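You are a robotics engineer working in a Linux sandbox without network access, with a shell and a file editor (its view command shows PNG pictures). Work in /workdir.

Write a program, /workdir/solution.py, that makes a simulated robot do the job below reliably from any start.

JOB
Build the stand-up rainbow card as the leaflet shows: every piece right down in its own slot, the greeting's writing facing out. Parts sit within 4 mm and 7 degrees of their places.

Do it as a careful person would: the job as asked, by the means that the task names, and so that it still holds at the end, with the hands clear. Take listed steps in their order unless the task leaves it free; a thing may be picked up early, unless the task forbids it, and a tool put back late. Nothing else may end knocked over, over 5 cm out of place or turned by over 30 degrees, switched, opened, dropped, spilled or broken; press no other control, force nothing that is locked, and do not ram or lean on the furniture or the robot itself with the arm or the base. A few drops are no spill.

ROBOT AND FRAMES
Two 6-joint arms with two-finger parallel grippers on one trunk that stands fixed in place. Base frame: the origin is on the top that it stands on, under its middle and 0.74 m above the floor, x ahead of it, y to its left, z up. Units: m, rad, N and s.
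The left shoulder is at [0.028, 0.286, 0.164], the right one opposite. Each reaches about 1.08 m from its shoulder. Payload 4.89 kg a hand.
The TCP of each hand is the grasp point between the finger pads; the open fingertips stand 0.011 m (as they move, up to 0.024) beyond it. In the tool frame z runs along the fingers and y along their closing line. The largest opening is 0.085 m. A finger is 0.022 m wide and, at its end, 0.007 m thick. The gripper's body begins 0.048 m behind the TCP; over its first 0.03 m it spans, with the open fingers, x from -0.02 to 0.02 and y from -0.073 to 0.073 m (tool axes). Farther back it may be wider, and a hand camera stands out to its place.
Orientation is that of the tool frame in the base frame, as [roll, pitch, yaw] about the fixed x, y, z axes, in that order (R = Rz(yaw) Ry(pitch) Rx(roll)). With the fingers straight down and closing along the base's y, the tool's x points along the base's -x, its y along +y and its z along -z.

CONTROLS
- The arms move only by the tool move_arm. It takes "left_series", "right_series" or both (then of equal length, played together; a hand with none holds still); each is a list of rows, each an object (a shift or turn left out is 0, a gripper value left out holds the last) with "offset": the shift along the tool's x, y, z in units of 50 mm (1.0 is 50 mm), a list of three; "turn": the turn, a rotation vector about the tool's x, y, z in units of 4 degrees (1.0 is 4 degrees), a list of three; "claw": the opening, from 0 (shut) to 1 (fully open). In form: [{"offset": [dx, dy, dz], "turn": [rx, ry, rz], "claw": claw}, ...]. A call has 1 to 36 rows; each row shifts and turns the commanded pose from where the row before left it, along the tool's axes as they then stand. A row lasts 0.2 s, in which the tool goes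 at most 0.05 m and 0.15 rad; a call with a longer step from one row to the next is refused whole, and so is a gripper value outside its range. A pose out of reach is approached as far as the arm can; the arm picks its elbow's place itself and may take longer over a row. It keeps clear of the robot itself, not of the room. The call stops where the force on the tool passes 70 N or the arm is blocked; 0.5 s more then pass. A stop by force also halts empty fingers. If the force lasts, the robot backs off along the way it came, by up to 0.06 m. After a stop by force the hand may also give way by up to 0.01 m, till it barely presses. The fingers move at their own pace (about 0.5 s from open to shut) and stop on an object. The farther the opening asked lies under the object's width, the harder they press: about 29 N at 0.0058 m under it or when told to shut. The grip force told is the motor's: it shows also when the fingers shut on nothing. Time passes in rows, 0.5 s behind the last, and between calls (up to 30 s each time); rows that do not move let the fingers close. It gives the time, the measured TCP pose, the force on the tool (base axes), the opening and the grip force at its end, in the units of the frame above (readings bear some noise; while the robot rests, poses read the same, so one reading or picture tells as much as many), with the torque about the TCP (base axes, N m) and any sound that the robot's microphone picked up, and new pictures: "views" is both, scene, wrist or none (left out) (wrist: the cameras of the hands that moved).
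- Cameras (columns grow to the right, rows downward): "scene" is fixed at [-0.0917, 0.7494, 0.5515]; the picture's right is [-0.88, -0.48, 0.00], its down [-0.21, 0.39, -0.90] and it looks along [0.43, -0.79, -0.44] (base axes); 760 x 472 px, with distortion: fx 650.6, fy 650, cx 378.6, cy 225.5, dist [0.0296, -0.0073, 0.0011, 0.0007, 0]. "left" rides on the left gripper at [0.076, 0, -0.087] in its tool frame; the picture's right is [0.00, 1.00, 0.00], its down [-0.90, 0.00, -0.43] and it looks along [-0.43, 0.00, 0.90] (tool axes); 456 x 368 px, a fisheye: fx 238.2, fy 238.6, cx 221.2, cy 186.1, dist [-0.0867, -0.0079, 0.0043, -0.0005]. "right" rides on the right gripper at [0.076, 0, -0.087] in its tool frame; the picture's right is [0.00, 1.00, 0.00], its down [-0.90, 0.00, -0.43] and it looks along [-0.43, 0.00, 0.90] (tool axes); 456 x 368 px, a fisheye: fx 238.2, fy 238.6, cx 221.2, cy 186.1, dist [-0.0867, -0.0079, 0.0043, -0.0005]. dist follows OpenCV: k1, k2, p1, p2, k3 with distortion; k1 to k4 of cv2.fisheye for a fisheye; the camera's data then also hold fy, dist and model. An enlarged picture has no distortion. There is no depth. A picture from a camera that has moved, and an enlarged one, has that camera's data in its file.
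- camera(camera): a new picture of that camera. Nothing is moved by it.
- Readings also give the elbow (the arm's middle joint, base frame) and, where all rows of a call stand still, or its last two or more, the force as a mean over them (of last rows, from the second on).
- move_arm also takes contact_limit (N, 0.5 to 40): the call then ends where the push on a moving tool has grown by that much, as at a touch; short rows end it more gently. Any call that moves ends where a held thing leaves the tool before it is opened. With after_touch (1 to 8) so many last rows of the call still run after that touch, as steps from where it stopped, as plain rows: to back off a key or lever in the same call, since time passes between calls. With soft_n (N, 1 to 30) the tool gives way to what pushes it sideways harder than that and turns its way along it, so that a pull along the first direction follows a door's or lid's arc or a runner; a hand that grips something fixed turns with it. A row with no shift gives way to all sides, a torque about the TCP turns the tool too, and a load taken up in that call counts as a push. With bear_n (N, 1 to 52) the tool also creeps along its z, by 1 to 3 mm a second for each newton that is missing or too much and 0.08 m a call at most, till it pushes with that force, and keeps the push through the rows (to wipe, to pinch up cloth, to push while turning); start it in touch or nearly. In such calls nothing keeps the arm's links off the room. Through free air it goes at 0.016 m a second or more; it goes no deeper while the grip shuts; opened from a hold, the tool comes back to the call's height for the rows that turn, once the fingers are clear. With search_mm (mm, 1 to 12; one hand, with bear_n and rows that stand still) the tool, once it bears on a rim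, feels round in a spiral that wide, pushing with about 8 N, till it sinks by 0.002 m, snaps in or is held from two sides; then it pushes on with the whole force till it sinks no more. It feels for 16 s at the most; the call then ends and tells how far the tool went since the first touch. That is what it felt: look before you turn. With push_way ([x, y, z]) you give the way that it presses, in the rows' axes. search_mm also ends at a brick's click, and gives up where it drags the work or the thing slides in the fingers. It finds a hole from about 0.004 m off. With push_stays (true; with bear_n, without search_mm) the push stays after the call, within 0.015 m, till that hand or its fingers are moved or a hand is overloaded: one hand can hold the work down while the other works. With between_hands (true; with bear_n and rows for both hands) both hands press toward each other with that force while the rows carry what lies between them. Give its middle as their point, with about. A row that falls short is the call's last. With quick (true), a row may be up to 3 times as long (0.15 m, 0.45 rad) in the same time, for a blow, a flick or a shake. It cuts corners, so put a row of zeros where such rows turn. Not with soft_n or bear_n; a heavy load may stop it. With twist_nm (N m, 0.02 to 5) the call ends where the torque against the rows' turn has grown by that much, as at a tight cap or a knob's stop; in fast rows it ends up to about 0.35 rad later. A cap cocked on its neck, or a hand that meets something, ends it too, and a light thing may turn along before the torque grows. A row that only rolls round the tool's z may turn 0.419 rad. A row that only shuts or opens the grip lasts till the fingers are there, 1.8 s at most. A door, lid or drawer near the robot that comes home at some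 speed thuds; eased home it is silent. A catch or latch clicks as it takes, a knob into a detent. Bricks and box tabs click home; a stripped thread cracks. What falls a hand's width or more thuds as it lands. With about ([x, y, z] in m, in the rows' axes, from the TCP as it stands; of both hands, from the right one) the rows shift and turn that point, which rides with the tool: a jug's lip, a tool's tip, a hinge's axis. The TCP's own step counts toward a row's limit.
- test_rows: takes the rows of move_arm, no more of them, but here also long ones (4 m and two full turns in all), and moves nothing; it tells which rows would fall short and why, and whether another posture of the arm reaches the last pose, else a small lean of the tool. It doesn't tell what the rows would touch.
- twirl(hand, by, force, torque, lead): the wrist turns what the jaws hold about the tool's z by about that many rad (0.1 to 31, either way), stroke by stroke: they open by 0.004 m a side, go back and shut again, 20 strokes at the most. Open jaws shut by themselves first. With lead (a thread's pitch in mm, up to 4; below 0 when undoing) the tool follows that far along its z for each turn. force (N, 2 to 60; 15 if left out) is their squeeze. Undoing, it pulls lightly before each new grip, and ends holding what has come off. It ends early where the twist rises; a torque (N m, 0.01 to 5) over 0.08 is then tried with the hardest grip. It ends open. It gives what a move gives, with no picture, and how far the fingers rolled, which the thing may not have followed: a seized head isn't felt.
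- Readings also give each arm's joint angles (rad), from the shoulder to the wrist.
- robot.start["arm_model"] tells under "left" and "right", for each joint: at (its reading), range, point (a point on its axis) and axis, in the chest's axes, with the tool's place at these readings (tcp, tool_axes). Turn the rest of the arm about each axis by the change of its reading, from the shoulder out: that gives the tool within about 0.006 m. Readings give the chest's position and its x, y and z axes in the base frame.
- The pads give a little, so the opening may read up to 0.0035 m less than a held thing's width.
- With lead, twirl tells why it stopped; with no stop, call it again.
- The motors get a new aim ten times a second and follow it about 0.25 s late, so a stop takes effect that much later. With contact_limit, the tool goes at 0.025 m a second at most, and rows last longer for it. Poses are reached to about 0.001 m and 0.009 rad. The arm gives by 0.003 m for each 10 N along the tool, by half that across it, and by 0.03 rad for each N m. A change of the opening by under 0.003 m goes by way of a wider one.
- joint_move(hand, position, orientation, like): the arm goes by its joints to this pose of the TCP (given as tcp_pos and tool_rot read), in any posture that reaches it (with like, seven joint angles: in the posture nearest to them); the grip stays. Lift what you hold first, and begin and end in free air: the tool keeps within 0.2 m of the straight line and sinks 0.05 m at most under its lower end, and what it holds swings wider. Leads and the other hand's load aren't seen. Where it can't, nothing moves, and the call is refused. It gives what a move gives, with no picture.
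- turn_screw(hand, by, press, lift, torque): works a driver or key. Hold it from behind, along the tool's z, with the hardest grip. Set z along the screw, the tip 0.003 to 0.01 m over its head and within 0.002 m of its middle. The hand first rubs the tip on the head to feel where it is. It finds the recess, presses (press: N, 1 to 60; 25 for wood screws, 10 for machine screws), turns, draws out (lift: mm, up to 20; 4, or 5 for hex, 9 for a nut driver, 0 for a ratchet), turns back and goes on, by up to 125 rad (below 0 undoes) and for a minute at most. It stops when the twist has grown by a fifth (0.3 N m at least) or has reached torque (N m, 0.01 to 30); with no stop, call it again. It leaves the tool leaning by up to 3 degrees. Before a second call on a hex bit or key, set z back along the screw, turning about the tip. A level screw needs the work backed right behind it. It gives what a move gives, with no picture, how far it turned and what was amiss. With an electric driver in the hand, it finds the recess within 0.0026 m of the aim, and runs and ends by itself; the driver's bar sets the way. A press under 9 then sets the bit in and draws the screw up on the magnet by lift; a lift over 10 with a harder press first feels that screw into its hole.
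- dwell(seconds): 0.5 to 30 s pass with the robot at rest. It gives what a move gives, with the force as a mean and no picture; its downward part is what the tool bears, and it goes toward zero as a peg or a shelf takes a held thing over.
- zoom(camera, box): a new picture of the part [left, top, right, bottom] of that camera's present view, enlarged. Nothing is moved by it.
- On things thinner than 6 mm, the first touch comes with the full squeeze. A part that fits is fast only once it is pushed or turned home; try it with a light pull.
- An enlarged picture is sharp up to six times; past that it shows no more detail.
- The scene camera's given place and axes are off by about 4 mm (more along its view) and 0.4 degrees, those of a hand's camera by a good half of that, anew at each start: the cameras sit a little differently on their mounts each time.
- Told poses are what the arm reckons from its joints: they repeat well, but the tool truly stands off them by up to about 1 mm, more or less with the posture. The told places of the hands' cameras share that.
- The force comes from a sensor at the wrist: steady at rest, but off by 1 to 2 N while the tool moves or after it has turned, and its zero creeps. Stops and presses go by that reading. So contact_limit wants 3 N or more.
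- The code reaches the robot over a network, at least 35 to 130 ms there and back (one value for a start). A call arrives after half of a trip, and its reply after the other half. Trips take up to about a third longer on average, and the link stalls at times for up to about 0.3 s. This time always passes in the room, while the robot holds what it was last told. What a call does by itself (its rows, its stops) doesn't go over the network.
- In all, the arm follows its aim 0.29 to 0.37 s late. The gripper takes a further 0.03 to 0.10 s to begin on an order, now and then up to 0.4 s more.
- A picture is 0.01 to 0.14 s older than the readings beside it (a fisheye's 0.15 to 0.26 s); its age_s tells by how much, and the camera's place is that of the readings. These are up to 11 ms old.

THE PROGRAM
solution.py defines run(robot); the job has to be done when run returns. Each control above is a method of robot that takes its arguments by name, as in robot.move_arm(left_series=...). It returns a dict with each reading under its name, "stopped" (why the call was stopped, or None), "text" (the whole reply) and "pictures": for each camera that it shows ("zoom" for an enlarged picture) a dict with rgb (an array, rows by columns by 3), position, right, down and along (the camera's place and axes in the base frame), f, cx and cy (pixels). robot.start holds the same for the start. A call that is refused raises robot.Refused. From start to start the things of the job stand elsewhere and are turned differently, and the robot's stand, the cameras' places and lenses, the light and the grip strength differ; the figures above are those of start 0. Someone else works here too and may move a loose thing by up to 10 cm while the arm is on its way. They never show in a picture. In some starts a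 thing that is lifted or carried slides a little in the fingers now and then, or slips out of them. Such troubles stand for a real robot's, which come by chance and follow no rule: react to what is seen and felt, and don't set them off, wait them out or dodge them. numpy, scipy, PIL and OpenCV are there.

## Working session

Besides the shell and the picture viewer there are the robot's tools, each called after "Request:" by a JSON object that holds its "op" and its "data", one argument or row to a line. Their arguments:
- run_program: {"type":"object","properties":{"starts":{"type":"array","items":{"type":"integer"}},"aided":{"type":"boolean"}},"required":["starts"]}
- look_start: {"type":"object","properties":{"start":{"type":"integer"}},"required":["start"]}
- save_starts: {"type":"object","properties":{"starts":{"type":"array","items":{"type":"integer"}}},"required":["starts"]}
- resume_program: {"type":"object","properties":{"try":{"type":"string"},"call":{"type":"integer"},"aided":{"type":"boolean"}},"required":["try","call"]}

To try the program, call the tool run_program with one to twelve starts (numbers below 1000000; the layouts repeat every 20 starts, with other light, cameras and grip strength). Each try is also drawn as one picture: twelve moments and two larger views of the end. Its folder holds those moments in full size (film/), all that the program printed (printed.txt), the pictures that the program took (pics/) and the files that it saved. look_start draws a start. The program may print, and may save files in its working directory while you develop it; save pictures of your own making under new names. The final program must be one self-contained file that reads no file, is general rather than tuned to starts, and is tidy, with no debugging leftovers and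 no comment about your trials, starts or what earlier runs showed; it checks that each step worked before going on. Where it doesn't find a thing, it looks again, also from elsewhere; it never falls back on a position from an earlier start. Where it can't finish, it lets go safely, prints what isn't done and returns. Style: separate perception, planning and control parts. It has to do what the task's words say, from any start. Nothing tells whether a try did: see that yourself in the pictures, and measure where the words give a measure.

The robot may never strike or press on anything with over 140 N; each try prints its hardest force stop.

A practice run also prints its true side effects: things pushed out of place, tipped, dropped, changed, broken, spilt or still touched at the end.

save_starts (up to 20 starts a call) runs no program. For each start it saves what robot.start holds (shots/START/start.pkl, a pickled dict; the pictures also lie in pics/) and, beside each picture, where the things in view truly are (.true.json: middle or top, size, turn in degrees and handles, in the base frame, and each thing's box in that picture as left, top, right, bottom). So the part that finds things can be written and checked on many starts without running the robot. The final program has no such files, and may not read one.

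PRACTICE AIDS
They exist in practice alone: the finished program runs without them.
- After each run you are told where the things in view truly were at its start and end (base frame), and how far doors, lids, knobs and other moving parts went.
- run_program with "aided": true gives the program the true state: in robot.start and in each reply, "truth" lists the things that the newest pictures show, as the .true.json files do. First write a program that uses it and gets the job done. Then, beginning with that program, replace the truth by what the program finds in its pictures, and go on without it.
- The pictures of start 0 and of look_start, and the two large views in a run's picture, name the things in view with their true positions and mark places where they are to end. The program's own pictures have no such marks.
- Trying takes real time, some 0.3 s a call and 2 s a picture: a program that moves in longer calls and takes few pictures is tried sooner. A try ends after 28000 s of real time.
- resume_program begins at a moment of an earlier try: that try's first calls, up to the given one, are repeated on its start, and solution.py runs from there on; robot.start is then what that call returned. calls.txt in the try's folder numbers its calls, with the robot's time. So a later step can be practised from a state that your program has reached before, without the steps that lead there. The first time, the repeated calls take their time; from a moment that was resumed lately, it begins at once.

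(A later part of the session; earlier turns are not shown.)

```bash
cd /workdir; cat src/a_kit.py; cat src/b_see.py | head -330
```

```text
"""Builds the stand-up rainbow card: fourteen flat pieces go from two racks into a slotted base.

The file has five parts: the kit's shapes, perception, planning, control and the job itself.
Poses are 4x4 matrices; lengths are metres, or millimetres where they are multiplied by MM.
"""
import contextlib
import itertools
from dataclasses import dataclass

import cv2
import numpy as np
from scipy import ndimage
from scipy.optimize import least_squares
from scipy.spatial import cKDTree
from scipy.spatial.distance import cdist
from scipy.spatial.transform import Rotation

MM = 0.001
DEG = np.pi / 180
HANDS = ("left", "right")
OTHER = {"left": "right", "right": "left"}


class Trouble(Exception):
    """A step did not work."""


def pose(shift=(0, 0, 0), turn=(0, 0, 0)):
    result = np.eye(4)
    result[:3, :3] = cv2.Rodrigues(np.array(turn, float))[0]
    result[:3, 3] = shift
    return result


def twist(frame):
    """The shift and the rotation vector of a pose, as six numbers."""
    return np.r_[frame[:3, 3], Rotation.from_matrix(frame[:3, :3]).as_rotvec()]


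def inv(frame):
    return np.linalg.inv(frame)


def apply(frame, points):
    return np.asarray(points) @ frame[:3, :3].T + frame[:3, 3]


def raised(frame, height):
    return pose((0, 0, height)) @ frame


def backed_off(tool, distance):
    return tool @ pose((0, 0, -distance))


def turned_about(point, turn):
    return pose(point, turn) @ pose(-np.asarray(point))


def wrapped(angle):
    return (angle + np.pi) % (2 * np.pi) - np.pi


def unit(vectors):
    return vectors / (np.linalg.norm(vectors, axis=-1, keepdims=True) + 1e-12)


# ======================================================================================
# The kit
#
# A board's frame lies in the middle of its top face, x along the slots and y to the back.
# A piece's frame lies in the middle of its lower edge and has the axes of its board.
# ======================================================================================

BOARD_HEIGHT = 19 * MM
SLOT_DEPTH = 15 * MM
SLOT_EXCESS = 2.8 * MM
THICKNESS = 3 * MM
HALF_TURN = pose(turn=(0, 0, np.pi))


@dataclass(eq=False)
class Board:
    name: str
    size: np.ndarray
    slot_width: float
    colour: np.ndarray
    tint: np.ndarray
    slots: list
    pose: np.ndarray = None

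    def faces(self, frame):
        """The corners of the top and of the underside when the board has this pose."""
        corners = self.size / 2 * np.array([(1, 1), (-1, 1), (-1, -1), (1, -1)])
        return [apply(frame, np.insert(corners, 2, z, axis=1)) for z in (0, -BOARD_HEIGHT)]


@dataclass(eq=False)
class Slot:
    board: Board
    x: float
    y: float
    length: float

    def seat(self, board_pose=None):
        """The pose of a piece that is right down in this slot."""
        return (self.board.pose if board_pose is None else board_pose) @ pose((self.x, self.y, -SLOT_DEPTH))


class Piece:
    """A flat piece, which stands in `slot`, or lies with the pose `loose`, or is held or lost.

    `pinches` are places for the fingertips on its faces: x, z and the hand's lean.
    `necks` are places to take it by its edges when it lies flat: x, z, the turn and the width.
    """

    def __init__(self, name, colour, half_outline, pinches, necks, home, goal):
        half = np.array(half_outline, float) * MM
        self.name = name
        self.colour = np.array(colour, float)
        self.outline = np.vstack([half, half[::-1] * (-1, 1)])
        self.half_width, self.height = half.max(axis=0)
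        self.half_foot = half[half[:, 1] == 0, 0].max()
        self.pinches = np.array(pinches, float) * (MM, MM, DEG)
        self.necks = np.reshape(necks, (-1, 4)) * (MM, MM, DEG, MM)
        self.home, self.goal = self._cut_slot(*home), self._cut_slot(*goal)
        self.slot, self.loose, self.last_known = self.home, None, None
        self.points = self._cover(4 * MM)

    @property
    def pose(self):
        return self.slot.seat() if self.slot else self.loose

    def lose(self, last_known):
        self.slot, self.loose, self.last_known = None, None, last_known

    def found(self, frame):
        """Notes where a lost piece is; its two faces look alike, so it counts as turned the least."""
        frame = max(frame, frame @ HALF_TURN, key=lambda each: np.sum(each[:3, :3] * self.last_known[:3, :3]))
        self.slot, self.loose = None, frame
        for slot, tolerance in ((self.home, 4 * MM), (self.goal, 8 * MM)):
            if np.abs(apply(inv(slot.seat()) @ frame, self.points) - self.points).max() < tolerance:
                self.slot = slot

    def _cut_slot(self, board, x, y):
        board.slots.append(Slot(board, x * MM, y * MM, 2 * self.half_foot + SLOT_EXCESS))
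        return board.slots[-1]

    def _cover(self, spacing):
        contour = self.outline.astype(np.float32)
        grid = itertools.product(np.arange(-self.half_width, self.half_width, 2 * spacing),
                                 np.arange(0, self.height, 2 * spacing))
        inner = [(x, 0, z) for x, z in grid if cv2.pointPolygonTest(contour, (x, z), True) > THICKNESS]
        rim, normals = self.rim(spacing)
        return np.vstack([rim - normals * THICKNESS / 2] + inner)

    def rim(self, spacing):
        """Points along the outline in the piece's frame, and their outward normals."""
        ring = np.vstack([self.outline, self.outline[:1]])
        way = np.r_[0, np.cumsum(np.linalg.norm(np.diff(ring, axis=0), axis=1))]

        def at(stations):
            x, z = (np.interp(stations, way, column) for column in ring.T)
            return np.c_[x, np.zeros_like(x), z]

        stations = np.arange(spacing / 2, way[-1] - spacing / 4, spacing)
        along = unit(at(stations + 1e-5) - at(stations))
        return at(stations), np.cross((0, 1, 0), along)

    def silhouette(self, eye, spacing):
        """Points, tangents and outward directions of the edges that bound the piece for this eye."""
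        points, normals = self.rim(spacing)
        rim_shown = np.sum((eye - points) * normals, axis=1) > 0
        edges = []
        for side in (-1, 1):
            face = np.array([0, side, 0])
            keep = rim_shown != (eye @ face > THICKNESS / 2)
            edges.append(np.array([points + face * THICKNESS / 2, np.cross(normals, face), normals + face])[:, keep])
        return np.hstack(edges)

    def faces(self, frame):
        """The outlines of the front and the back when the piece has this pose."""
        return [apply(frame, np.insert(self.outline, 1, y, axis=1))
                for y in (-THICKNESS / 2, THICKNESS / 2)]


def arc(x, z, across, up, first, last):
    angles = np.linspace(first, last, int(abs(last - first) / 5) + 2) * DEG
    return list(zip(x + across * np.cos(angles), z + up * np.sin(angles)))


def fan(x, z, reach, leans=(0, 15, -15, 25, -25)):
    """Pinches that point at (x, z) from several sides and end `reach` short of it."""
    return [(x + reach * np.sin(lean * DEG), z + reach * np.cos(lean * DEG), lean) for lean in leans]


class Kit:
    """The three boards, and the pieces in the order of the leaflet's steps."""

    def __init__(self):
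        def board(name, size, slot_width, colour, tint):
            return Board(name, np.array(size) * MM, slot_width * MM, np.array(colour, float), np.float32(tint), [])

        wood = 4.2, (200, 165, 120), (1, 0, -1)
        base = board("card base", (210, 145), 5.2, (130, 160, 95), (-0.5, 1, -0.5))
        wide = board("wide rack", (210, 235), *wood)
        narrow = board("narrow rack", (170, 235), *wood)
        foot = [(0, 0), (9, 0), (9, 15), (3, 15)]
        stick = [(0, z, 0, 6) for z in (82, 60, 35)]

        def cloud(name, side):
            shape = ([(0, 0), (17, 0)] + arc(18, 28, 12, 12, -95, 92)
                     + arc(0, 33, 18, 18, 23, 90))
            pinches = fan(0, 30, 0, (0, 15, -15, 24, -24, 31, -31))
            pinches += [(8, 29, 21), (-8, 29, -21), (19, 24, 4), (-19, 24, -4)]
            return Piece(f"{name} cloud", (225, 220, 215), shape, pinches, [(0, 3, 0, 34), (0, 28, 0, 60)],
                         (narrow, 47 * side, -32.8), (base, 69 * side, -49))

        def arch(rank, name, colour):
            outer, inner = 32 + 12 * rank, 20 + 12 * rank
            shape = (arc(0, 27, inner, inner, 90, 0) + [(inner, 0), (outer, 0)]
                     + arc(0, 27, outer, outer, 0, 90))
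            legs = [(side * (outer - inset), z, side * lean) for side in (1, -1)
                    for inset, z, lean in ((6, 38, 33), (8, 42, 40), (10, 46, 50))]
            necks = [(x, z, lean + 90, 13) for x, z, lean in fan(0, 27, outer - 6, (0, 45, -45))]
            necks += [(outer - 6, 14, 0, 12), (6 - outer, 14, 0, 12)]
            return Piece(f"{name} arch", colour, shape, fan(0, 27, outer - 17) + legs, necks,
                         (wide, 0, -102 + 34 * rank), (base, 0, -35 + 13 * rank))

        def balloon(name, colour, height, home, x):
            shape = foot + arc(0, height - 17.5, 15, 17.5, -78.5, 90)
            pinches = fan(0, height - 17.5, -4) + [(4, height - 21.5, 3), (-4, height - 21.5, -3)]
            return Piece(f"{name} balloon", colour, shape, pinches, stick, (narrow, *home), (base, x, 45))

        rays = [(r * np.cos(a * DEG), 133 + r * np.sin(a * DEG))
                for a, r in zip(range(-75, 91, 15), itertools.cycle((17, 24)))]
        banner = [(0, 0), (30, 0), (30, 16), (44, 16), (44, 39), (0, 39)]
        sky = [(0, 0), (85, 0), (85, 16), (100, 16)] + arc(84, 156, 16, 16, 0, 90) + [(0, 172)]
        self.base = base
        self.boards = [base, wide, narrow]
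        self.banner = Piece("greeting banner", (225, 212, 190), banner, fan(0, 22, 0),
                            [(0, 3, 0, 60), (43, 27.5, 90, 23), (-43, 27.5, 90, 23)],
                            (narrow, 0, -85), (base, 0, -63))
        self.pieces = [
            self.banner,
            cloud("left", -1),
            cloud("right", 1),
            arch(0, "purple", (115, 65, 145)),
            arch(1, "blue", (55, 100, 170)),
            arch(2, "green", (75, 140, 65)),
            arch(3, "yellow", (220, 175, 45)),
            arch(4, "orange", (215, 110, 40)),
            arch(5, "red", (185, 45, 45)),
            Piece("sun", (225, 170, 35), foot + [(3, 113)] + rays, fan(0, 133, -2), stick,
                  (narrow, -40, 84.2), (base, -68, 45)),
            balloon("purple", (145, 90, 175), 163, (40, 84.2), -8),
            balloon("teal", (45, 145, 135), 157, (42, 24.2), 50),
            balloon("pink", (215, 90, 140), 133, (-42, 24.2), 83),
            Piece("sky panel", (150, 180, 205), sky, fan(21, 152, 0) + fan(-34, 152, 0), [],
                  (wide, 0, 102), (base, 0, 60)),
        ]

    def standing(self):
        return [piece for piece in self.pieces if piece.slot and piece.slot.board.pose is not None]


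# ======================================================================================
# Perception
# ======================================================================================

NOMINAL_MOUNT = pose((0.076, 0, -0.0875), (0, -25.5 * DEG, 0)) @ pose(turn=(0, 0, 90 * DEG))
FINGERTIP = 24 * MM
UNSEEN = 0.35


def fingertip(gap):
    """How far the fingertips stand beyond the TCP; they swing back on their links as they open."""
    return FINGERTIP - 57 * MM + np.sqrt((57.2 * MM) ** 2 - (gap / 2 - 5 * MM) ** 2)


def gripper_prisms(gap):
    """The hand in its tool frame, as rows of (x from, x to, z from, z to, half y at each z)."""
    g = gap / 2 / MM
    return MM * np.array([(-11, 11, 12, 24, g + 6.5, g + 6.5),
                          (-11, 11, -19, 12, g + 12.5, g + 12.5),
                          (-11, 11, -59, -19, 62 + g / 2, g + 28),
                          (-11, 11, -92, -59, 48, 64 + g / 2),
                          (-20, 20, -78, -19, 24, g + 15),
                          (-58, 38, -150, -78, 40, 40),
                          (38, 98, -128, -78, 22, 22)])


def finger_solids(tool, gap):
    return [[apply(tool, [(x0, -y, z), (x1, -y, z), (x1, y, z), (x0, y, z)]) for y, z in ((y0, z0), (y1, z1))]
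            for x0, x1, z0, z1, y0, y1 in gripper_prisms(gap)[:3]]


class View:
    """A hand camera's picture and pose, with the state of that hand.

    `white` is the colour that this camera gives to grey.
    """

    def __init__(self, picture, frame, white, tool, gap, load=None):
        self.pose, self.tool, self.gap = frame, tool, gap
        self.held = [load[0].faces(tool @ load[1])] if load else []
        self.rgb = picture["rgb"].astype(np.float32) / np.float32(white)
        self.focal = np.array([picture["f"], picture.get("fy", picture["f"])])
        self.centre = np.array([picture["cx"], picture["cy"]]) - 0.5
        self.fisheye = picture["dist"] if picture.get("model") == "fisheye" else None

    @property
    def eye(self):
        return self.pose[:3, 3]

    def pixel_size(self, frame):
        return np.linalg.norm(self.eye - frame[:3, 3]) / self.focal[0]

    def evened(self):
        """The picture with its dark parts brightened, so that edges count alike in light and shade."""
        return 16 * np.sqrt(self.rgb + 4)

    def project(self, points):
        local = (points - self.eye) @ self.pose[:3, :3]
        if self.fisheye is None:
            scale = 1 / np.maximum(local[..., 2], 1e-3)
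        else:
            radius = np.hypot(local[..., 0], local[..., 1]) + 1e-9
            angle = np.arctan2(radius, local[..., 2])
            scale = angle * np.polyval([*self.fisheye[::-1], 1], angle ** 2) / radius
        return self.centre + self.focal * local[..., :2] * scale[..., None]

    def covered_by(self, solids, margin=1):
        """Where the hand or one of these solids is, each given by two end faces."""
        hidden = np.zeros(self.rgb.shape[:2], np.uint8)
        for faces in itertools.chain(solids, finger_solids(self.tool, self.gap)):
            first, second = (np.clip(self.project(face), -2e4, 2e4).astype(np.int32) for face in faces)
            sides = np.stack([first, np.roll(first, 1, 0), np.roll(second, 1, 0), second], axis=1)
            for polygon in (first, second, *sides):
                cv2.fillPoly(hidden, [polygon], 1)
        return cv2.dilate(hidden, np.ones((3, 3), np.uint8), iterations=margin) > 0

    def without(self, solids):
        """The picture with NaN on the hand and on these solids."""
        return np.where(self.covered_by(solids)[..., None], np.float32("nan"), self.rgb)


def sample(image, pixels):
    """The image at a 2D array of pixel positions; NaN outside it."""
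    return cv2.remap(image, pixels.astype(np.float32), None, cv2.INTER_LINEAR,
                     borderMode=cv2.BORDER_CONSTANT, borderValue=(np.nan,) * 3)


def hue(rgb):
    """Colour without its brightness."""
    return rgb / (np.sum(rgb, axis=-1, keepdims=True) + 1e-6)


def likeness(rgb, colour):
    """About 1 where the hue is that of this colour, 0 where it is grey or another."""
    wanted, seen = hue(colour) - 1 / 3, hue(rgb + 5) - 1 / 3
    share = seen @ wanted / (wanted @ wanted)
    return np.clip(2 * share - 0.4, 0, 1) * np.clip(5 * (unit(seen) @ unit(wanted)) - 3.3, 0, 1)


def ground_grid(centre, reach, spacing, height):
    steps = np.arange(-reach, reach + spacing / 2, spacing)
    x, y = np.meshgrid(centre[0] + steps, centre[1] + steps)
    return np.dstack([x, y, np.full_like(x, height)])


def table_white(view):
    """The camera's colour cast, from the commonest hue on the table top under it."""
    hues = hue(sample(cv2.blur(view.rgb, (5, 5)), view.project(ground_grid((0.25, 0), 0.25, 0.01, 0))))
    hues = hues[np.isfinite(hues).all(axis=-1)]
    near = cdist(hues, hues) < 0.015
    return 3 * hues[near[np.argmax(near.sum(axis=1))]].mean(axis=0)


def search_board(view, board, centre, reach, known=()):
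    """The places where a board's shape fits a top view best, each as rough poses four ways round."""
    spacing, border = 2.5 * MM, 15 * MM
    radius = np.linalg.norm(board.size / 2 + border)
    grid = ground_grid(centre, reach + radius, spacing, BOARD_HEIGHT)
    seen = sample(view.without(other.faces(other.pose) for other in known), view.project(grid))
    top_view = np.nan_to_num(likeness(seen, board.colour), nan=0.2).astype(np.float32)
    patch = ground_grid((0, 0), round(radius / spacing) * spacing, spacing, 0)
    yaws = np.arange(0, 180, 2) * DEG
    scores = []
    for yaw in yaws:
        beyond = (np.abs(apply(pose(turn=(0, 0, -yaw)), patch)[..., :2]) - board.size / 2).max(axis=-1)
        inside = (beyond < 0) * (0.3 + (beyond > -border))
        outside = (beyond > 0) & (beyond < border)
        template = inside / inside.sum() - outside / outside.sum()
        scores.append(cv2.matchTemplate(top_view, template.astype(np.float32), cv2.TM_CCORR))
    scores = np.array(scores)
    middles = grid[len(patch) // 2:, len(patch) // 2:][:scores.shape[1], :scores.shape[2]]
    for _ in range(2):
        if scores.max() < 0.25:
            return
        _, row, column = np.unravel_index(scores.argmax(), scores.shape)
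        near = np.linalg.norm(middles - middles[row, column], axis=-1) < 0.09
        local, guesses = scores[:, near], []
        for _ in range(2):
            k, place = np.unravel_index(local.argmax(), local.shape)
            guesses += [pose(middles[near][place], (0, 0, yaws[k] - turn)) for turn in (0, np.pi)]
            local[np.cos(2 * (yaws - yaws[k])) > 0] = -1
        yield guesses
        scores[:, near] = 0


def board_edges(board, eye):
    """Points, tangents and normals (away from its colour) of a board's edges that this eye can see."""
    def rectangle(middle, size):
        for axis, sign in itertools.product((0, 1), (1, -1)):
            normal, along = sign * np.eye(3)[axis], np.eye(3)[1 - axis]
            half = size[1 - axis] / 2 - 1.5 * MM
            stations = np.linspace(-half, half, max(3, int(half / (2 * MM))))
            yield middle + normal * size[axis] / 2 + np.outer(stations, along), along, normal

    edges = [(points, along, -normal) for slot in board.slots
             for points, along, normal in rectangle((slot.x, slot.y, 0), (slot.length, board.slot_width))]
    for points, along, normal in rectangle((0, 0, 0), board.size):
        side_width = (eye - points[0]) @ normal * BOARD_HEIGHT / (eye[2] + BOARD_HEIGHT)
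        if not 0.8 * MM < side_width < 6 * MM:  # the two edges of a narrow side can't be told apart
            edges.append((points - (0, 0, BOARD_HEIGHT * (side_width > 0)), along, normal))
    return np.hstack([np.broadcast_arrays(*edge) for edge in edges])


def across_edges(view, points, tangents, normals):
    """The pixels of edge points, and there the unit directions across the edges."""
    pixels = view.project(points)
    across = unit(view.project(points + 1e-4 * tangents) - pixels)[:, ::-1] * (1, -1)
    outward = np.sum((view.project(points + 1e-4 * normals) - pixels) * across, axis=1)
    return pixels, across * np.sign(outward)[:, None]


def peaks(strength, steps):
    """For each row, where its greatest value lies and how great it is; 0 if it lies at an end."""
    best = np.nan_to_num(strength[:, 1:-1]).argmax(axis=1) + 1
    before, peak, after = (strength[np.arange(len(best)), best + k] for k in (-1, 0, 1))
    found = (peak >= before) & (peak >= after)
    shift = (before - after) / (2 * np.minimum(before - 2 * peak + after, -1e-9))
    return steps[best] + np.where(found, shift, 0) * (steps[1] - steps[0]), np.where(found, peak, 0)


def edge_strength(slope):
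    """A one-channel image has to fall outward at an edge; a colour image may change in any way."""
    return -slope if slope.ndim == 2 else np.linalg.norm(slope, axis=2)


def search_edges(view, edges, frames, axes, step, image, masked):
    """Which of the frames, shifted up to 12 steps along two of its axes, puts the edges on the image's."""
    points, tangents, normals = edges[:, ::edges.shape[1] // 150 + 1]
    scale = step / view.pixel_size(frames[0])
    blurred = cv2.GaussianBlur(image, (0, 0), 0.8 * scale)
    blurred[np.isnan(masked[..., 0])] = np.nan
    shifts = step * np.array(list(itertools.product(range(-12, 13), repeat=2))) @ np.eye(3)[list(axes)]
    best, best_score = frames[0], -np.inf
    for frame in frames:
        placed, turn = apply(frame, points), frame[:3, :3].T
        across = across_edges(view, placed, tangents @ turn, normals @ turn)[1] * scale / 2
        pixels = view.project(placed + (shifts @ turn)[:, None])
        slope = sample(blurred, pixels + across) - sample(blurred, pixels - across)
        scores = np.nansum(np.tanh(edge_strength(slope) / 12), axis=1)
        if scores.max() > best_score:
            best, best_score = frame @ pose(shifts[scores.argmax()]), scores.max()
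    return best


def fit_edges(view, edges, frame, spans, image, masked, prior):
    """Moves a frame until its edges lie on those of the image, searched within shrinking spans.

    Returns the frame, and which of the edge points are visible and which agree with it.
    """
    points, tangents, normals = edges
    for span in spans:
        turn = frame[:3, :3].T
        pixels, across = across_edges(view, apply(frame, points), tangents @ turn, normals @ turn)
        steps = np.arange(-span - 1.5, span + 1.6, 0.5)
        lines = pixels[:, None] + steps[:, None] * across[:, None]
        slope = ndimage.gaussian_filter1d(sample(image, lines), 2.0, axis=1, order=1, mode="nearest")
        offset, strength = peaks(edge_strength(slope)[:, 2:-2], steps[2:-2])
        visible = np.isfinite(sample(masked[..., 0], lines)[:, np.abs(steps) < 2.1]).all(axis=1)
        used = visible & (strength > 0.7)
        agree = np.zeros(len(points), bool)
        if used.sum() < 12:
            break
        found = (pixels + offset[:, None] * across)[used]

        def errors(moved):
            return np.sum((view.project(apply(moved, points[used])) - found) * across[used], axis=1)

        def residuals(change):
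            moved = frame @ pose(change[:3], change[3:])
            error = errors(moved) / (span / 4)
            return np.r_[np.sign(error) * np.sqrt(np.log1p(error ** 2)), prior(moved)]

        change = least_squares(residuals, np.zeros(6), x_scale=1e-3, max_nfev=20).x
        frame = frame @ pose(change[:3], change[3:])
        agree[used] = np.abs(errors(frame)) < 0.6 * span
    return frame, visible, agree


def held_near(guess, centre, spreads):
    """A prior for fit_edges: shifts (mm) and turns (mrad) about a point of the frame stay this small."""
    return lambda frame: twist(pose(-centre) @ inv(guess) @ frame @ pose(centre)) / (MM * np.array(spreads))


def behind_pieces(view, board, frame, pieces):
    """The picture with NaN where the hand and the pieces hide the board, if it has this pose."""
    standing = [piece.faces(piece.slot.seat(frame if piece.slot.board is board else None))
                for piece in pieces
                if piece.slot and (piece.slot.board is board or piece.slot.board.pose is not None)]
    return view.without(standing + view.held)


def fit_board(view, board, guess, pieces, slack=1.0):
    """Refines a board's pose on its edges. Returns it with the share of the edges that agree."""
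    def prior(frame):
        level = np.r_[(frame[2, 3] - BOARD_HEIGHT) / (0.4 * MM), frame[:2, 2] / 0.0006]
        return np.r_[level / slack, twist(inv(guess) @ frame) / np.repeat((0.01, 0.1), 3)]

    masked = behind_pieces(view, board, guess, pieces)
    edges = board_edges(board, apply(inv(guess), view.eye))
    pixel = view.pixel_size(guess)
    spans = np.maximum((4, 3, 2, 1.5), np.array([5, 2.5, 1.5, 1]) * MM / pixel)
    frame, visible, agree = fit_edges(view, edges, guess, spans, view.rgb @ board.tint, masked, prior)
    ends = edges[2][:, 0] != 0
    return frame, min((agree[ends].sum() + 2) / (visible[ends].sum() + 2),
                      agree[~ends].sum() / max(visible[~ends].sum(), 50))


def fit_edge_on(view, piece, frame):
    """Corrects the plane of a held piece, which the camera of its own hand sees as a narrow strip."""
    eye = apply(inv(frame), view.eye)
    edges = piece.silhouette(eye, 1.5 * MM)
    sight_lines = (edges[0] - eye) * (1, 0, 1)
    distance = np.linalg.norm(sight_lines, axis=1)
    covers = cdist(unit(sight_lines), unit(sight_lines)) * distance < MM
    shown = ~(covers & (distance < distance[:, None] - 5 * MM)).any(axis=1)
    pinch = apply(inv(frame) @ view.tool, (0, 0, FINGERTIP - 8 * MM))
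    prior = held_near(frame, pinch, (0.01, 0.15, 0.01, 2, 0.01, 2))
    return fit_edges(view, edges[:, shown], frame, (2.5, 1.5), view.evened(), view.without([]), prior)[0]


def fit_fingers(view, tool):
    """Where the other hand's shut fingers appear, seen from their flat side."""
    side = np.sign(apply(inv(tool), view.eye)[1])
    flanks = [(MM * np.array([11 * x, 8 * side, z]), (0, 0, 1), (x, 0, 0)) for x in (-1, 1) for z in range(-10, 19)]
    spans = np.maximum(1.5, np.array([3, 1.5, 1]) * MM / view.pixel_size(tool))
    prior = held_near(tool, np.zeros(3), (2, 0.01, 0.01, 0.01, 0.5, 0.01))
    frame, _, agree = fit_edges(view, np.array(flanks).swapaxes(0, 1), tool, spans,
                                -view.evened().max(axis=2), view.without([]), prior)
    return frame if agree.mean() > 0.4 else tool


def fit_face_on(view, piece, tool, hold):
    """How a piece sits in the other hand, which shows its face. Returns that and the fit's support."""
    tool = fit_fingers(view, tool)
    guess = tool @ hold
    image, masked = view.evened(), view.without(finger_solids(tool, THICKNESS))
    edges = piece.silhouette(apply(inv(guess), view.eye), 2 * MM)
    pinch = apply(inv(hold), (0, 0, FINGERTIP - 8 * MM))
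    turned = [guess @ turned_about(pinch, (0, angle, 0)) for angle in np.arange(-15, 15.1, 0.5) * DEG]
    frame = search_edges(view, edges, turned, (0, 2), MM, image, masked)
    spans = np.maximum(1.5, np.array([2.5, 1.5, 1]) * MM / view.pixel_size(guess))
    prior = held_near(frame, pinch, (5, 0.3, 5, 0.3, 50, 0.3))
    frame, visible, agree = fit_edges(view, edges, frame, spans, image, masked, prior)
    change = twist(pose(-pinch) @ inv(guess) @ frame @ pose(pinch))
    slide = pose(change[:3] * (1, 0, 1)) @ turned_about(pinch, change[3:] * (0, 1, 0))
    return hold @ slide, agree.sum() / max(visible.sum(), len(agree) / 2)


def piece_support(view, piece, frame):
    """The share of a piece's upper rim that shows its colour, if the piece has this pose."""
    points, normals = piece.rim(2 * MM)
    eye = apply(inv(frame), view.eye)
    shown = (np.sum(unit(eye - points) * normals, axis=1) > 0.3) & (points[:, 2] > piece.height * 0.6)
    if not shown.any():
        return 0.0
    colours = sample(view.without([]), view.project(apply(frame, points[shown]))[None])[0]
    colours = colours[np.isfinite(colours).all(axis=1)]
    wanted = hue(piece.colour)
    tolerance = 0.04 + 0.45 * np.linalg.norm(wanted - 1 / 3)
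    return np.sum(np.linalg.norm(hue(colours) - wanted, axis=1) < tolerance) / max(len(colours), 4)


def locate_board(view, board, pieces, guesses, slack=1.0):
    """The best fit of a board from rough poses; None unless it and its pieces are plainly seen."""
    best, best_score = None, 0.0
    for guess in guesses:
        turned = [guess @ pose(turn=(0, 0, angle)) for angle in np.arange(-6, 7, 1.5) * DEG]
        frame = search_edges(view, board_edges(board, apply(inv(guess), view.eye)), turned, (0, 1), 2.2 * MM,
                             view.rgb @ board.tint, behind_pieces(view, board, guess, pieces))
        frame, _ = fit_board(view, board, frame, pieces, slack)
```

```bash
cd /workdir; sed -n 331,441p src/b_see.py; cat src/c_plan.py
```

```text
        frame, support = fit_board(view, board, frame, pieces, slack)
        shown = np.mean([piece_support(view, piece, piece.slot.seat(frame))
                         for piece in pieces if piece.slot and piece.slot.board is board] or [1])
        if support > 0.72 and shown > 0.2 and support + shown > best_score:
            best, best_score = frame, support + shown
    return best


def ink_share(view, frame):
    """How much of the banner's face toward the camera is covered with dark writing."""
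    y = np.copysign(THICKNESS / 2, apply(inv(frame), view.eye)[1])
    x, z = np.meshgrid(np.linspace(-36, 36, 150) * MM, np.linspace(21, 33, 25) * MM)
    shade = sample(view.without([]), view.project(apply(frame, np.dstack([x, np.full_like(x, y), z])))).sum(axis=-1)
    shade = shade[np.isfinite(shade)]
    return np.mean(shade < 0.72 * np.percentile(shade, 75)) if len(shade) else 0.0


def colour_map(view, piece, kit):
    """For each pixel, from 0 to 1, how much it looks like this loose piece."""
    rgb = cv2.GaussianBlur(view.rgb, (0, 0), 0.7) + 2
    wanted = hue(piece.colour)

    def distinct(colour):
        return np.linalg.norm(hue(colour) - wanted) > 0.07

    rivals = filter(distinct, [np.ones(3)] + [thing.colour for thing in kit.boards + kit.pieces])
    own, *others = (np.linalg.norm(hue(rgb) - hue(colour), axis=-1) for colour in (piece.colour, *rivals))
    nearest = np.min(others, axis=0)
    likely = np.clip(0.5 + 2 * (nearest - own) / (nearest + own), 0, 1)
    if not distinct(np.ones(3)):
        paleness = np.clip(rgb.min(axis=-1), 1, 255)
        window = 2 * int(min(0.07 * view.focal[0] / view.eye[2], 100)) + 1
        likely *= np.clip(5 * (paleness / cv2.medianBlur(paleness.astype(np.uint8), window) - 1.15), 0, 1)
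    standing = kit.standing()
    hidden = view.covered_by(other.faces(other.pose) for other in standing)
    likely[hidden] = np.maximum(likely[hidden], UNSEEN)
    likely[view.covered_by((other.faces(other.pose) for other in standing if not distinct(other.colour)), 3)] = UNSEEN
    return likely.astype(np.float32)


def colour_patches(view, piece, kit, far_end):
    """The middles and areas of the patches that have a piece's colour, on the table up to x = far_end."""
    spacing = 2 * MM
    grid = ground_grid(piece.last_known[:2, 3], 0.45, spacing, BOARD_HEIGHT)
    shown = sample(colour_map(view, piece, kit), view.project(grid)) > 0.55
    shown &= (grid[..., 0] > -0.03) & (grid[..., 0] < far_end)
    labels, count = ndimage.label(ndimage.binary_dilation(shown, iterations=4))
    areas = ndimage.sum_labels(shown, labels, range(1, count + 1)) * spacing ** 2
    return [(grid[shown & (labels == k + 1)].mean(axis=0), areas[k]) for k in np.flatnonzero(areas > 1e-4)]


def fit_loose(views, piece, kit, centre):
    """The pose of a piece that lies or leans anyhow near this point, and how well it fits (0 to 1).

    Random poses are scored by the piece's colour just inside and outside its outline in all views,
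    and the best of them are improved in ever smaller steps.
    """
    rng = np.random.default_rng(0)
    maps = [colour_map(view, piece, kit) for view in views]
    rim, normals = piece.rim((piece.height + piece.half_width) / 16)

    def seen(images, points):
        return np.array([np.nan_to_num(sample(image, view.project(points)), nan=UNSEEN)
                         for view, image in zip(views, images)])

    def scores(turns, shifts, blur):
        images = [cv2.GaussianBlur(image, (0, 0), blur / view.pixel_size(pose(centre)))
                  for view, image in zip(views, maps)]
        points = np.vstack([rim - 1.2 * MM * normals, rim + (0.2 * MM + 2 * blur) * normals]) - middle
        placed = points @ turns.as_matrix().swapaxes(1, 2) + shifts[:, None]
        inside, outside = seen(images, placed).reshape(len(views), len(shifts), 2, -1).mean(axis=(0, 3)).T
        return inside - outside - 20 * np.maximum(-placed[:, :len(rim), 2].min(axis=1), 0)

    cells = np.vstack([ground_grid(centre, 0.12, 3 * MM, z) for z in np.arange(2, 150, 6) * MM])
    evidence = seen(maps, cells).prod(axis=0) + 1e-6
    cells, middle, count = cells[evidence > 0.5 * evidence.max()], rim.mean(axis=0), 30000
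    tilts = rng.normal(90, np.resize((10, 60), count))
    turns = Rotation.from_euler("yxz", np.c_[rng.uniform(0, 360, count), tilts, rng.uniform(0, 360, count)], True)
    shifts = rng.choice(cells, count) - turns.apply(rng.choice(piece.points, count) - middle)
    score = scores(turns, shifts, 5 * MM)
    for step, kept in zip(np.geomspace(6, 0.2, 24) * MM, np.geomspace(200, 3, 24).astype(int)):
        parents = np.repeat(np.argsort(-score)[:kept], 60)
        change = rng.normal(0, step, (len(parents), 6)) * np.tile(np.linspace(0, 1.5, 60), kept)[:, None]
        turns = Rotation.from_rotvec(change[:, 3:] * (2, 2, 1) / rim.std(axis=0).max()) * turns[parents]
        shifts = shifts[parents] + change[:, :3] * (1, 1, 2)
        score = scores(turns, shifts, max(0.7 * step, 0.5 * MM))
        best = score.reshape(kept, 60).argmax(axis=1) + 60 * np.arange(kept)
        turns, shifts, score = turns[best], shifts[best], score[best]
    best = score.argmax()
    return pose(shifts[best], turns[best].as_rotvec()) @ pose(-middle), score[best]


def solve_mount(tools, sightings):
    """The camera's pose on the tool, from tool poses and one board's poses in the camera's frame."""
    first = tools[0] @ NOMINAL_MOUNT @ sightings[0]
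    noise = MM * np.array([0.15, 0.15, 0.2, 1.5, 1.5, 0.7])
    tolerance = MM * np.array([3, 3, 3, 4, 4, 4])

    def unpack(x):
        return NOMINAL_MOUNT @ pose(x[:3], x[3:6]), first @ pose(x[6:9], x[9:])

    def residuals(x):
        mount, board = unpack(x)
        errors = [twist(inv(board) @ tool @ mount @ seen) / noise for tool, seen in zip(tools, sightings)]
        level = np.r_[(board[2, 3] - BOARD_HEIGHT) / (0.6 * MM), board[:2, 2] / 0.002]
        return np.r_[np.ravel(errors), level, x[:6] / tolerance]

    result = least_squares(residuals, np.zeros(12), x_scale=1e-3)
    return unpack(result.x)[0], np.abs(result.fun).max()


# ======================================================================================
# Planning
# ======================================================================================

FINGERS_DOWN = pose(turn=(np.pi, 0, 0))
PICK_GAP = 12 * MM
RELEASE_GAP = 7 * MM
LIFT_OUT = SLOT_DEPTH + 10 * MM
LOOSE_PLAY = 14 * MM
LOOSE_APPROACH = 35 * MM
MEETING_POINT = (0.36, 0, 0.40)


def looking_down(position, yaw=np.pi):
    return pose(position, (0, 0, yaw)) @ FINGERS_DOWN


def line(start, end, step=45 * MM):
    """Poses from just after the start to the end, each within one row of the one before."""
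    change = twist(inv(start) @ end)
    count = int(max(np.linalg.norm(change[:3]) / step, np.linalg.norm(change[3:]) / (3 * step))) + 1
    return [start @ pose(change[:3] * k / count, change[3:] * k / count) for k in range(1, count + 1)]


def ending_at(path, goal):
    return path and path + line(path[-1], goal)


def chain(start, end, radius, count):
    """A row of spheres (x, y, z, radius)."""
    return np.c_[np.linspace(start, end, count), np.full(count, radius)]


def prism_clearance(prisms, spheres):
    """The least distance between any of the prisms and any of the spheres, in the prisms' frame."""
    if not len(spheres):
        return np.inf
    x, y, z, radius = spheres.T[:, :, None]
    x0, x1, z0, z1, y0, y1 = prisms.T
    slope = (y1 - y0) / (z1 - z0)
    side = (np.abs(y) - y0 - slope * (np.clip(z, z0, z1) - z0)) / np.hypot(1, slope)
    beyond = np.array([np.maximum(x0 - x, x - x1), side, np.maximum(z0 - z, z - z1)])
    distance = np.linalg.norm(np.maximum(beyond, 0), axis=0) + np.minimum(beyond.max(axis=0), 0)
    return (distance - radius).min()


def sphere_clearance(first, second):
    return (cdist(first[:, :3], second[:, :3]) - first[:, 3:] - second[:, 3]).min()


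def seen_from(frame, spheres):
    return np.c_[apply(inv(frame), spheres[:, :3]), spheres[:, 3]]


def hand_outline(tool, gap):
    """Points along the hand's edges, as spheres without size."""
    x0, x1, z0, z1, y0, y1 = gripper_prisms(gap).T
    points = np.vstack([np.c_[x, side * (y0 + share * (y1 - y0)), z0 + share * (z1 - z0)]
                        for x in (x0, x1) for side in (-1, 0, 1) for share in (0, 1)])
    return np.c_[apply(tool, points), np.zeros(len(points))]


@dataclass
class Posture:
    """An arm at one tool pose: its last joint's angle, and its links as spheres."""
    roll: float
    upper: np.ndarray
    lower: np.ndarray
    hand: np.ndarray

    def spheres(self):
        """The parts that move."""
        return np.vstack([self.upper[5:], self.lower, self.hand])


class Kinematics:
    """One arm in its usual posture: elbow up, shoulder toward the robot's middle."""

    def __init__(self, model, chest):
        points, axes = np.array(model["point"]) + chest, np.array(model["axis"])

        def length(first, second):
            return np.linalg.norm(np.cross(points[second] - points[first], axes[1]))

        self.origin = points[0]
        self.side = np.sign(self.origin[1])
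        self.offset = abs((points[5] - points[0]) @ axes[1])
        self.upper_arm, self.forearm, self.wrist = length(1, 3), length(3, 4), length(5, 6)
        self.tool_length = np.linalg.norm(model["tcp"] + chest - points[6])
        self.bend_range = model["range"][3]
        self.roll_limit = model["range"][6][1] - 0.08
        self.column = chain(self.origin - (0, 0, 0.13), self.origin, 0.066, 4)

    def posture(self, tool):
        """None if the pose is out of reach."""
        up, along, tcp = np.array([0, 0, 1.0]), tool[:3, 2], tool[:3, 3]
        centre = tcp - self.tool_length * along
        x, y, _ = centre - self.origin
        if np.hypot(x, y) < self.offset + 0.03:
            return None
        heading = np.arctan2(y, x) + self.side * np.arcsin(self.offset / np.hypot(x, y))
        ahead = np.array([np.cos(heading), np.sin(heading), 0])
        inward = self.side * np.cross(ahead, up)
        forward = self.side * np.cross(inward, along)
        if np.linalg.norm(forward) < 0.25:
            return None
        forward = unit(forward)
        knee = centre - self.wrist * forward
        end = knee - self.offset * inward
        span = np.linalg.norm(end - self.origin)
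        a, b = self.upper_arm, self.forearm
        bend = np.arccos(np.clip((span ** 2 - a ** 2 - b ** 2) / (2 * a * b), -1, 1))
        if not self.bend_range[0] + 0.92 < bend < self.bend_range[1] - 0.03:
            return None
        rise = (np.arctan2((end - self.origin) @ up, (end - self.origin) @ ahead)
                + np.arctan2(b * np.sin(bend), a + b * np.cos(bend)))
        elbow = self.origin + a * (np.cos(rise) * ahead + np.sin(rise) * up)
        upper = [self.column,
                 chain(self.origin + 0.04 * inward, self.origin + 0.16 * inward, 0.062, 4),
                 chain(self.origin + 0.138 * inward, elbow + 0.138 * inward, 0.052, 12),
                 chain(elbow + 0.02 * inward, elbow + 0.15 * inward, 0.062, 4)]
        lower = [chain(elbow, end, 0.044, 12),
                 chain(end - 0.02 * inward, knee, 0.044, 5),
                 chain(knee - 0.02 * forward, centre, 0.044, 4),
                 chain(centre - 0.02 * along, centre + 0.08 * along, 0.044, 4)]
        hand = np.c_[apply(tool, [(0, 0, 0), (0, 0, -0.08), (0.07, 0, -0.1)]), (0.03, 0.07, 0.035)]
        roll = np.arctan2(np.cross(-forward, tool[:3, 0]) @ along, -forward @ tool[:3, 0])
        return Posture(roll, np.vstack(upper), np.vstack(lower), hand)

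    def sweep(self, start, end):
        """Poses on an arc about the shoulder, turning the way that the wrist can; None if none."""
        def polar(tool):
            x, y, z = tool[:3, 3] - self.origin
            lean = np.cross((0, 0, -1), tool[:3, 2])
            lean = unit(lean) * np.arctan2(np.linalg.norm(lean), -tool[2, 2])
            upright = pose(turn=-lean) @ tool
            bearing = self.side * (wrapped(self.side * np.arctan2(y, x) - 0.5) + 0.5)
            return np.r_[np.hypot(x, y), bearing, z, np.arctan2(upright[1, 0], upright[0, 0]), lean]

        def tool_at(radius, bearing, z, yaw, *lean):
            position = self.origin + (radius * np.cos(bearing), radius * np.sin(bearing), z)
            return pose(position, lean) @ looking_down((0, 0, 0), yaw)

        first, last = polar(start), polar(end)
        short_turn = wrapped(last[3] - first[3])
        for turn in (short_turn, short_turn - np.copysign(2 * np.pi, short_turn)):
            last[3] = first[3] + turn
            change = last - first
            way = np.linalg.norm(change[:3] * (1, max(first[0], last[0]), 1))
            count = int(max(way / 0.045, (abs(turn) + np.linalg.norm(change[4:])) / 0.14)) + 1
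            path = [tool_at(*values) for values in np.linspace(first, last, count + 1)]
            postures = [self.posture(tool) for tool in path[1:]]
            if all(postures) and np.abs(np.unwrap([p.roll for p in postures])).max() < self.roll_limit:
                return path[1:]
        return None

    def parking(self, heading, height):
        """A pose out of the way, with the arm turned outward by this angle."""
        turn = pose(self.origin * (1, 1, 0), (0, 0, self.side * heading))
        return turn @ looking_down((0.36, -self.side * self.offset, height))


class Surroundings:
    """What an arm has to keep clear of: boards, standing pieces, the leaflet and the trunk."""

    def __init__(self, kit, arms, ignored=None):
        self.arms = arms
        self.trunk = np.vstack([chain((-0.1, 0, 0.085), (0.035, 0, 0.085), 0.035, 6),
                                chain((-0.01, 0, 0.02), (-0.01, 0, 0.05), 0.05, 2),
                                chain((-0.01, 0, 0.1), (-0.19, 0, 0.9), 0.022, 30)])
        things, self.top = [], BOARD_HEIGHT
        for piece in kit.standing():
            if piece is not ignored:
                sway = THICKNESS / 2 + 0.008 * piece.points[:, 2]
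                things.append(np.c_[apply(piece.slot.seat(), piece.points), sway])
                self.top = max(self.top, things[-1][:, 2].max())
        for board in kit.boards:
            steps = [np.linspace(-half, half, 12) for half in board.size / 2 - 0.008]
            grid = [(x, y, -BOARD_HEIGHT / 2) for x, y in itertools.product(*steps)]
            things.append(np.c_[apply(board.pose, grid), np.full(len(grid), BOARD_HEIGHT / 2)])
        self.things = np.vstack(things)
        self.tree = cKDTree(self.things[:, :3])
        self.leaflet_foot = np.mean([board.pose[0, 3] + board.size[1] / 2 + 0.045
                                     for board in kit.boards if board is not kit.base])

    def _room_clearance(self, spheres):
        """To the table, and to the leaflet, which leans back from behind the racks."""
        x, _, z, radius = spheres.T
        slope = (self.leaflet_foot - x) * np.cos(27 * DEG) + z * np.sin(27 * DEG)
        return (np.minimum(np.maximum(slope, z - 0.27), z) - radius).min()

    def clearance(self, hand, tool, gap, load=None):
        """The room to spare at this tool pose; `load` is a held piece with its pose on the tool."""
        posture = self.arms[hand].posture(tool)
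        if posture is None or abs(posture.roll) > self.arms[hand].roll_limit:
            return -np.inf
        robot = np.vstack([self.trunk, self.arms[OTHER[hand]].column])
        bulky = np.vstack([robot, posture.upper]) + (0, 0, 0, 6 * MM)
        links = np.vstack([posture.upper[4:], posture.lower])
        near = np.vstack([self.things[self.tree.query_ball_point(apply(tool, (0, 0, -0.06)), 0.14)], bulky])
        spare = [prism_clearance(gripper_prisms(gap), seen_from(tool, near)),
                 sphere_clearance(links, robot) - 10 * MM,
                 sphere_clearance(posture.lower[-12:], posture.upper) - 3 * MM,
                 (self.tree.query(links[:, :3])[0] - links[:, 3]).min() - 8 * MM,
                 self._room_clearance(np.vstack([links, hand_outline(tool, gap)]))]
        if load:
            piece, hold = load
            body = np.c_[apply(tool @ hold, piece.points), np.full(len(piece.points), 4 * MM)]
            spare += [self.tree.query(body[:, :3])[0].min() - 7 * MM,
                      sphere_clearance(body, bulky), self._room_clearance(body)]
        return min(spare)

    def headroom(self, hand, tool, gap):
        """The least room to spare on the way straight down to this tool pose."""
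        return min(self.clearance(hand, raised(tool, lift), gap) for lift in (0, 0.012, 0.025, 0.045, 0.07))

    def is_free(self, hand, path, gap, load=None, margin=0.0):
        return all(self.clearance(hand, tool, gap, load) > margin for tool in path)

    def viewpoint(self, hand, point, offset, roll):
        """A free pose, fingers down and wrist at this angle, with the point near that tool offset."""
        for shift in (0, 0.03, -0.03, 0.06, 0.09, 0.12):
            spot = looking_down(point + (shift, 0, offset[2]))
            posture = self.arms[hand].posture(spot)
            if posture:
                spot = spot @ pose(turn=(0, 0, roll - posture.roll)) @ pose((-offset[0], -offset[1], 0))
                if self.is_free(hand, [spot, raised(spot, 0.06)], PICK_GAP, margin=10 * MM):
                    return spot
        return None

    def table_spots(self, hand, tool, gap, load):
        """Poses, turned like this one, that hold the load just over a free part of the table."""
        lowest = apply(tool @ load[1], load[0].points)[:, 2].min()
        low, high = self.things[:, :2].min(axis=0), self.things[:, :2].max(axis=0)
        for x, y in itertools.product(*np.linspace(high, low, 12).T):
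            spot = pose((x - tool[0, 3], y - tool[1, 3], 25 * MM - lowest)) @ tool
            if self.tree.query((x, y, 0))[0] > 0.05 and self.is_free(hand, line(raised(spot, 0.15), spot), gap, load):
                yield spot

    def routes(self, hand, start, goal, gap, load=None):
        """Free paths up from the start and across to above the goal, the highest first."""
        def height_for(tool, level):
            lowest = hand_outline(tool, gap)[:, 2].min()
            if load:
                lowest = min(lowest, apply(tool @ load[1], load[0].points)[:, 2].min())
            return max(level - lowest, 0.0)

        levels = np.arange(self.top + 0.03, 0.04, -0.035)
        lifts = [sorted({height_for(tool, level) for level in levels}) for tool in (start, goal)]
        for leaving, arriving in sorted(itertools.product(*lifts), key=sum, reverse=True):
            up, over = raised(start, leaving), raised(goal, arriving)
            if not (self.arms[hand].posture(up) and self.arms[hand].posture(over)):
                continue
            across = self.arms[hand].sweep(up, over)
            if across and self.is_free(hand, across, gap, load, 4 * MM):
                yield line(start, up) + across

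    def route(self, *task, choice=0):
        return next(itertools.islice(self.routes(*task), choice, None), None)

    def arm_clearance(self, hand, path, other_path):
        """The least distance between the two arms, over all poses of both paths."""
        first, second = ([posture.spheres() for posture in map(self.arms[side].posture, poses) if posture]
                         for side, poses in ((hand, path), (OTHER[hand], other_path)))
        return sphere_clearance(np.vstack(first), np.vstack(second)) if first and second else np.inf

    def parking_spots(self, hand, other_path, spare):
        """Poses at which this hand's arm is that far from the other one's path."""
        spots = [self.arms[hand].parking(heading * DEG, height)
                 for heading in (10, 40, 75, -15, 110, 170) for height in (0.42, 0.62)]
        return [spot for spot in spots if self.arm_clearance(hand, [spot], other_path) > spare]


@dataclass(eq=False)
class Grip:
    """A way to hold a piece: a hand, the tool's pose in the piece's frame and the width held."""
    hand: str
    on_piece: np.ndarray
    width: float = THICKNESS


def face_grips(pinches):
    return [Grip(hand, pose((x, 0, z), (0, lean, 0)) @ looking_down((0, 0, FINGERTIP), yaw))
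            for hand, (x, z, lean), yaw in itertools.product(HANDS, pinches, (0, np.pi))]


def loose_grips(piece):
    """Further grips for a fallen piece: on its faces all round the rim, and on its edges."""
    points, normals = piece.rim(max(piece.height / 4, 15 * MM))
    tips = points - 14 * MM * normals
    grips = face_grips(np.c_[tips[:, 0], tips[:, 2], np.arctan2(normals[:, 0], normals[:, 2])])
    for hand, (x, z, turn, width), side, yaw in itertools.product(HANDS, piece.necks, (90, -90), (90, -90)):
        face = pose((x, 0, z), (0, turn, 0)) @ pose(turn=(side * DEG, 0, 0))
        grips.append(Grip(hand, face @ looking_down((0, 0, fingertip(width) - THICKNESS / 2), yaw * DEG), width))
    return grips


def awkwardness(tool, spare):
    """Grows with the hand's lean and the lack of room; infinite if the hand doesn't fit."""
    if spare <= 0:
        return np.inf
    return (np.arccos(np.clip(-tool[2, 2], -1, 1)) / (21 * DEG)) ** 2 + max(0.0, 1.5 - spare / (2.5 * MM))


def taking_cost(piece, grip, room):
    tool = piece.pose @ grip.on_piece
    if piece.slot:
        return awkwardness(tool, room.headroom(grip.hand, tool, PICK_GAP))
    if tool[2, 2] > -0.3:
        return np.inf
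    gap = grip.width + LOOSE_PLAY
    spare = [room.clearance(grip.hand, backed_off(tool, distance * MM), gap) for distance in (4, 18)]
    return awkwardness(tool, min(*spare, room.headroom(grip.hand, backed_off(tool, LOOSE_APPROACH), gap)))


def placing_cost(piece, grip, room):
    tool = piece.goal.seat() @ grip.on_piece
    off_centre = abs(apply(grip.on_piece, (0, 0, FINGERTIP))[0]) / piece.half_width
    return awkwardness(tool, room.headroom(grip.hand, tool, RELEASE_GAP)) + 2 * off_centre


def cheapest_first(options, cost):
    costs = [cost(option) for option in options]
    return [options[k] for k in np.argsort(costs, kind="stable") if np.isfinite(costs[k])]


def placing_grips(piece, room):
    return cheapest_first(face_grips(piece.pinches), lambda grip: placing_cost(piece, grip, room))


def direct_grips(piece, room, last_hand):
    """The grips that fit both where the piece is and at its goal, best first."""
    near_hand = "left" if piece.pose[1, 3] > piece.goal.seat()[1, 3] else "right"
    return cheapest_first(placing_grips(piece, room),
                          lambda grip: taking_cost(piece, grip, room) + placing_cost(piece, grip, room)
                          + (grip.hand != near_hand) + 0.5 * (grip.hand != last_hand))


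def meeting_pose(*grips):
    """A piece's pose in front of the robot at which each of its two hands leans to its own side."""
    left, right = (grip.on_piece for grip in sorted(grips, key=lambda grip: grip.hand))
    across = unit(backed_off(left, 0.15)[:3, 3] - backed_off(right, 0.15)[:3, 3])
    ahead = unit(np.cross(left[:3, 2] + right[:3, 2], across))
    middle = np.eye(4)
    middle[:3] = np.c_[ahead, across, np.cross(ahead, across), (left[:3, 3] + right[:3, 3]) / 2]
    return pose(MEETING_POINT) @ inv(middle)


def receiving_grips(giving, candidates, room):
    """Those of the grips with which the other hand can take the piece over, best first."""
    def cost(grip):
        hand = seen_from(giving.on_piece, hand_outline(grip.on_piece, grip.width + 2 * LOOSE_PLAY))
        other = seen_from(grip.on_piece, hand_outline(giving.on_piece, giving.width + LOOSE_PLAY))
        spare = min(prism_clearance(gripper_prisms(giving.width + LOOSE_PLAY), hand),
                    prism_clearance(gripper_prisms(grip.width + 2 * LOOSE_PLAY), other))
        meeting = meeting_pose(giving, grip)
        tools = {each.hand: meeting @ each.on_piece for each in (giving, grip)}
        if spare < 4 * MM or not all(room.is_free(hand, [tool], PICK_GAP) for hand, tool in tools.items()):
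            return np.inf
        wrists = sphere_clearance(*(room.arms[hand].posture(tool).lower for hand, tool in tools.items()))
        return 10 * MM / min(spare, 20 * MM) + 0.1 / min(wrists, 0.15) if wrists > 0.05 else np.inf

    return cheapest_first([grip for grip in candidates if grip.hand != giving.hand], cost)


def relay_grips(piece, room):
    """The grips that take a piece in such a way that the other hand can put it in, best first."""
    candidates = face_grips(piece.pinches) + ([] if piece.slot else loose_grips(piece))
    placing = placing_grips(piece, room)
    return (grip for grip in cheapest_first(candidates, lambda grip: taking_cost(piece, grip, room))
            if receiving_grips(grip, placing, room))
```

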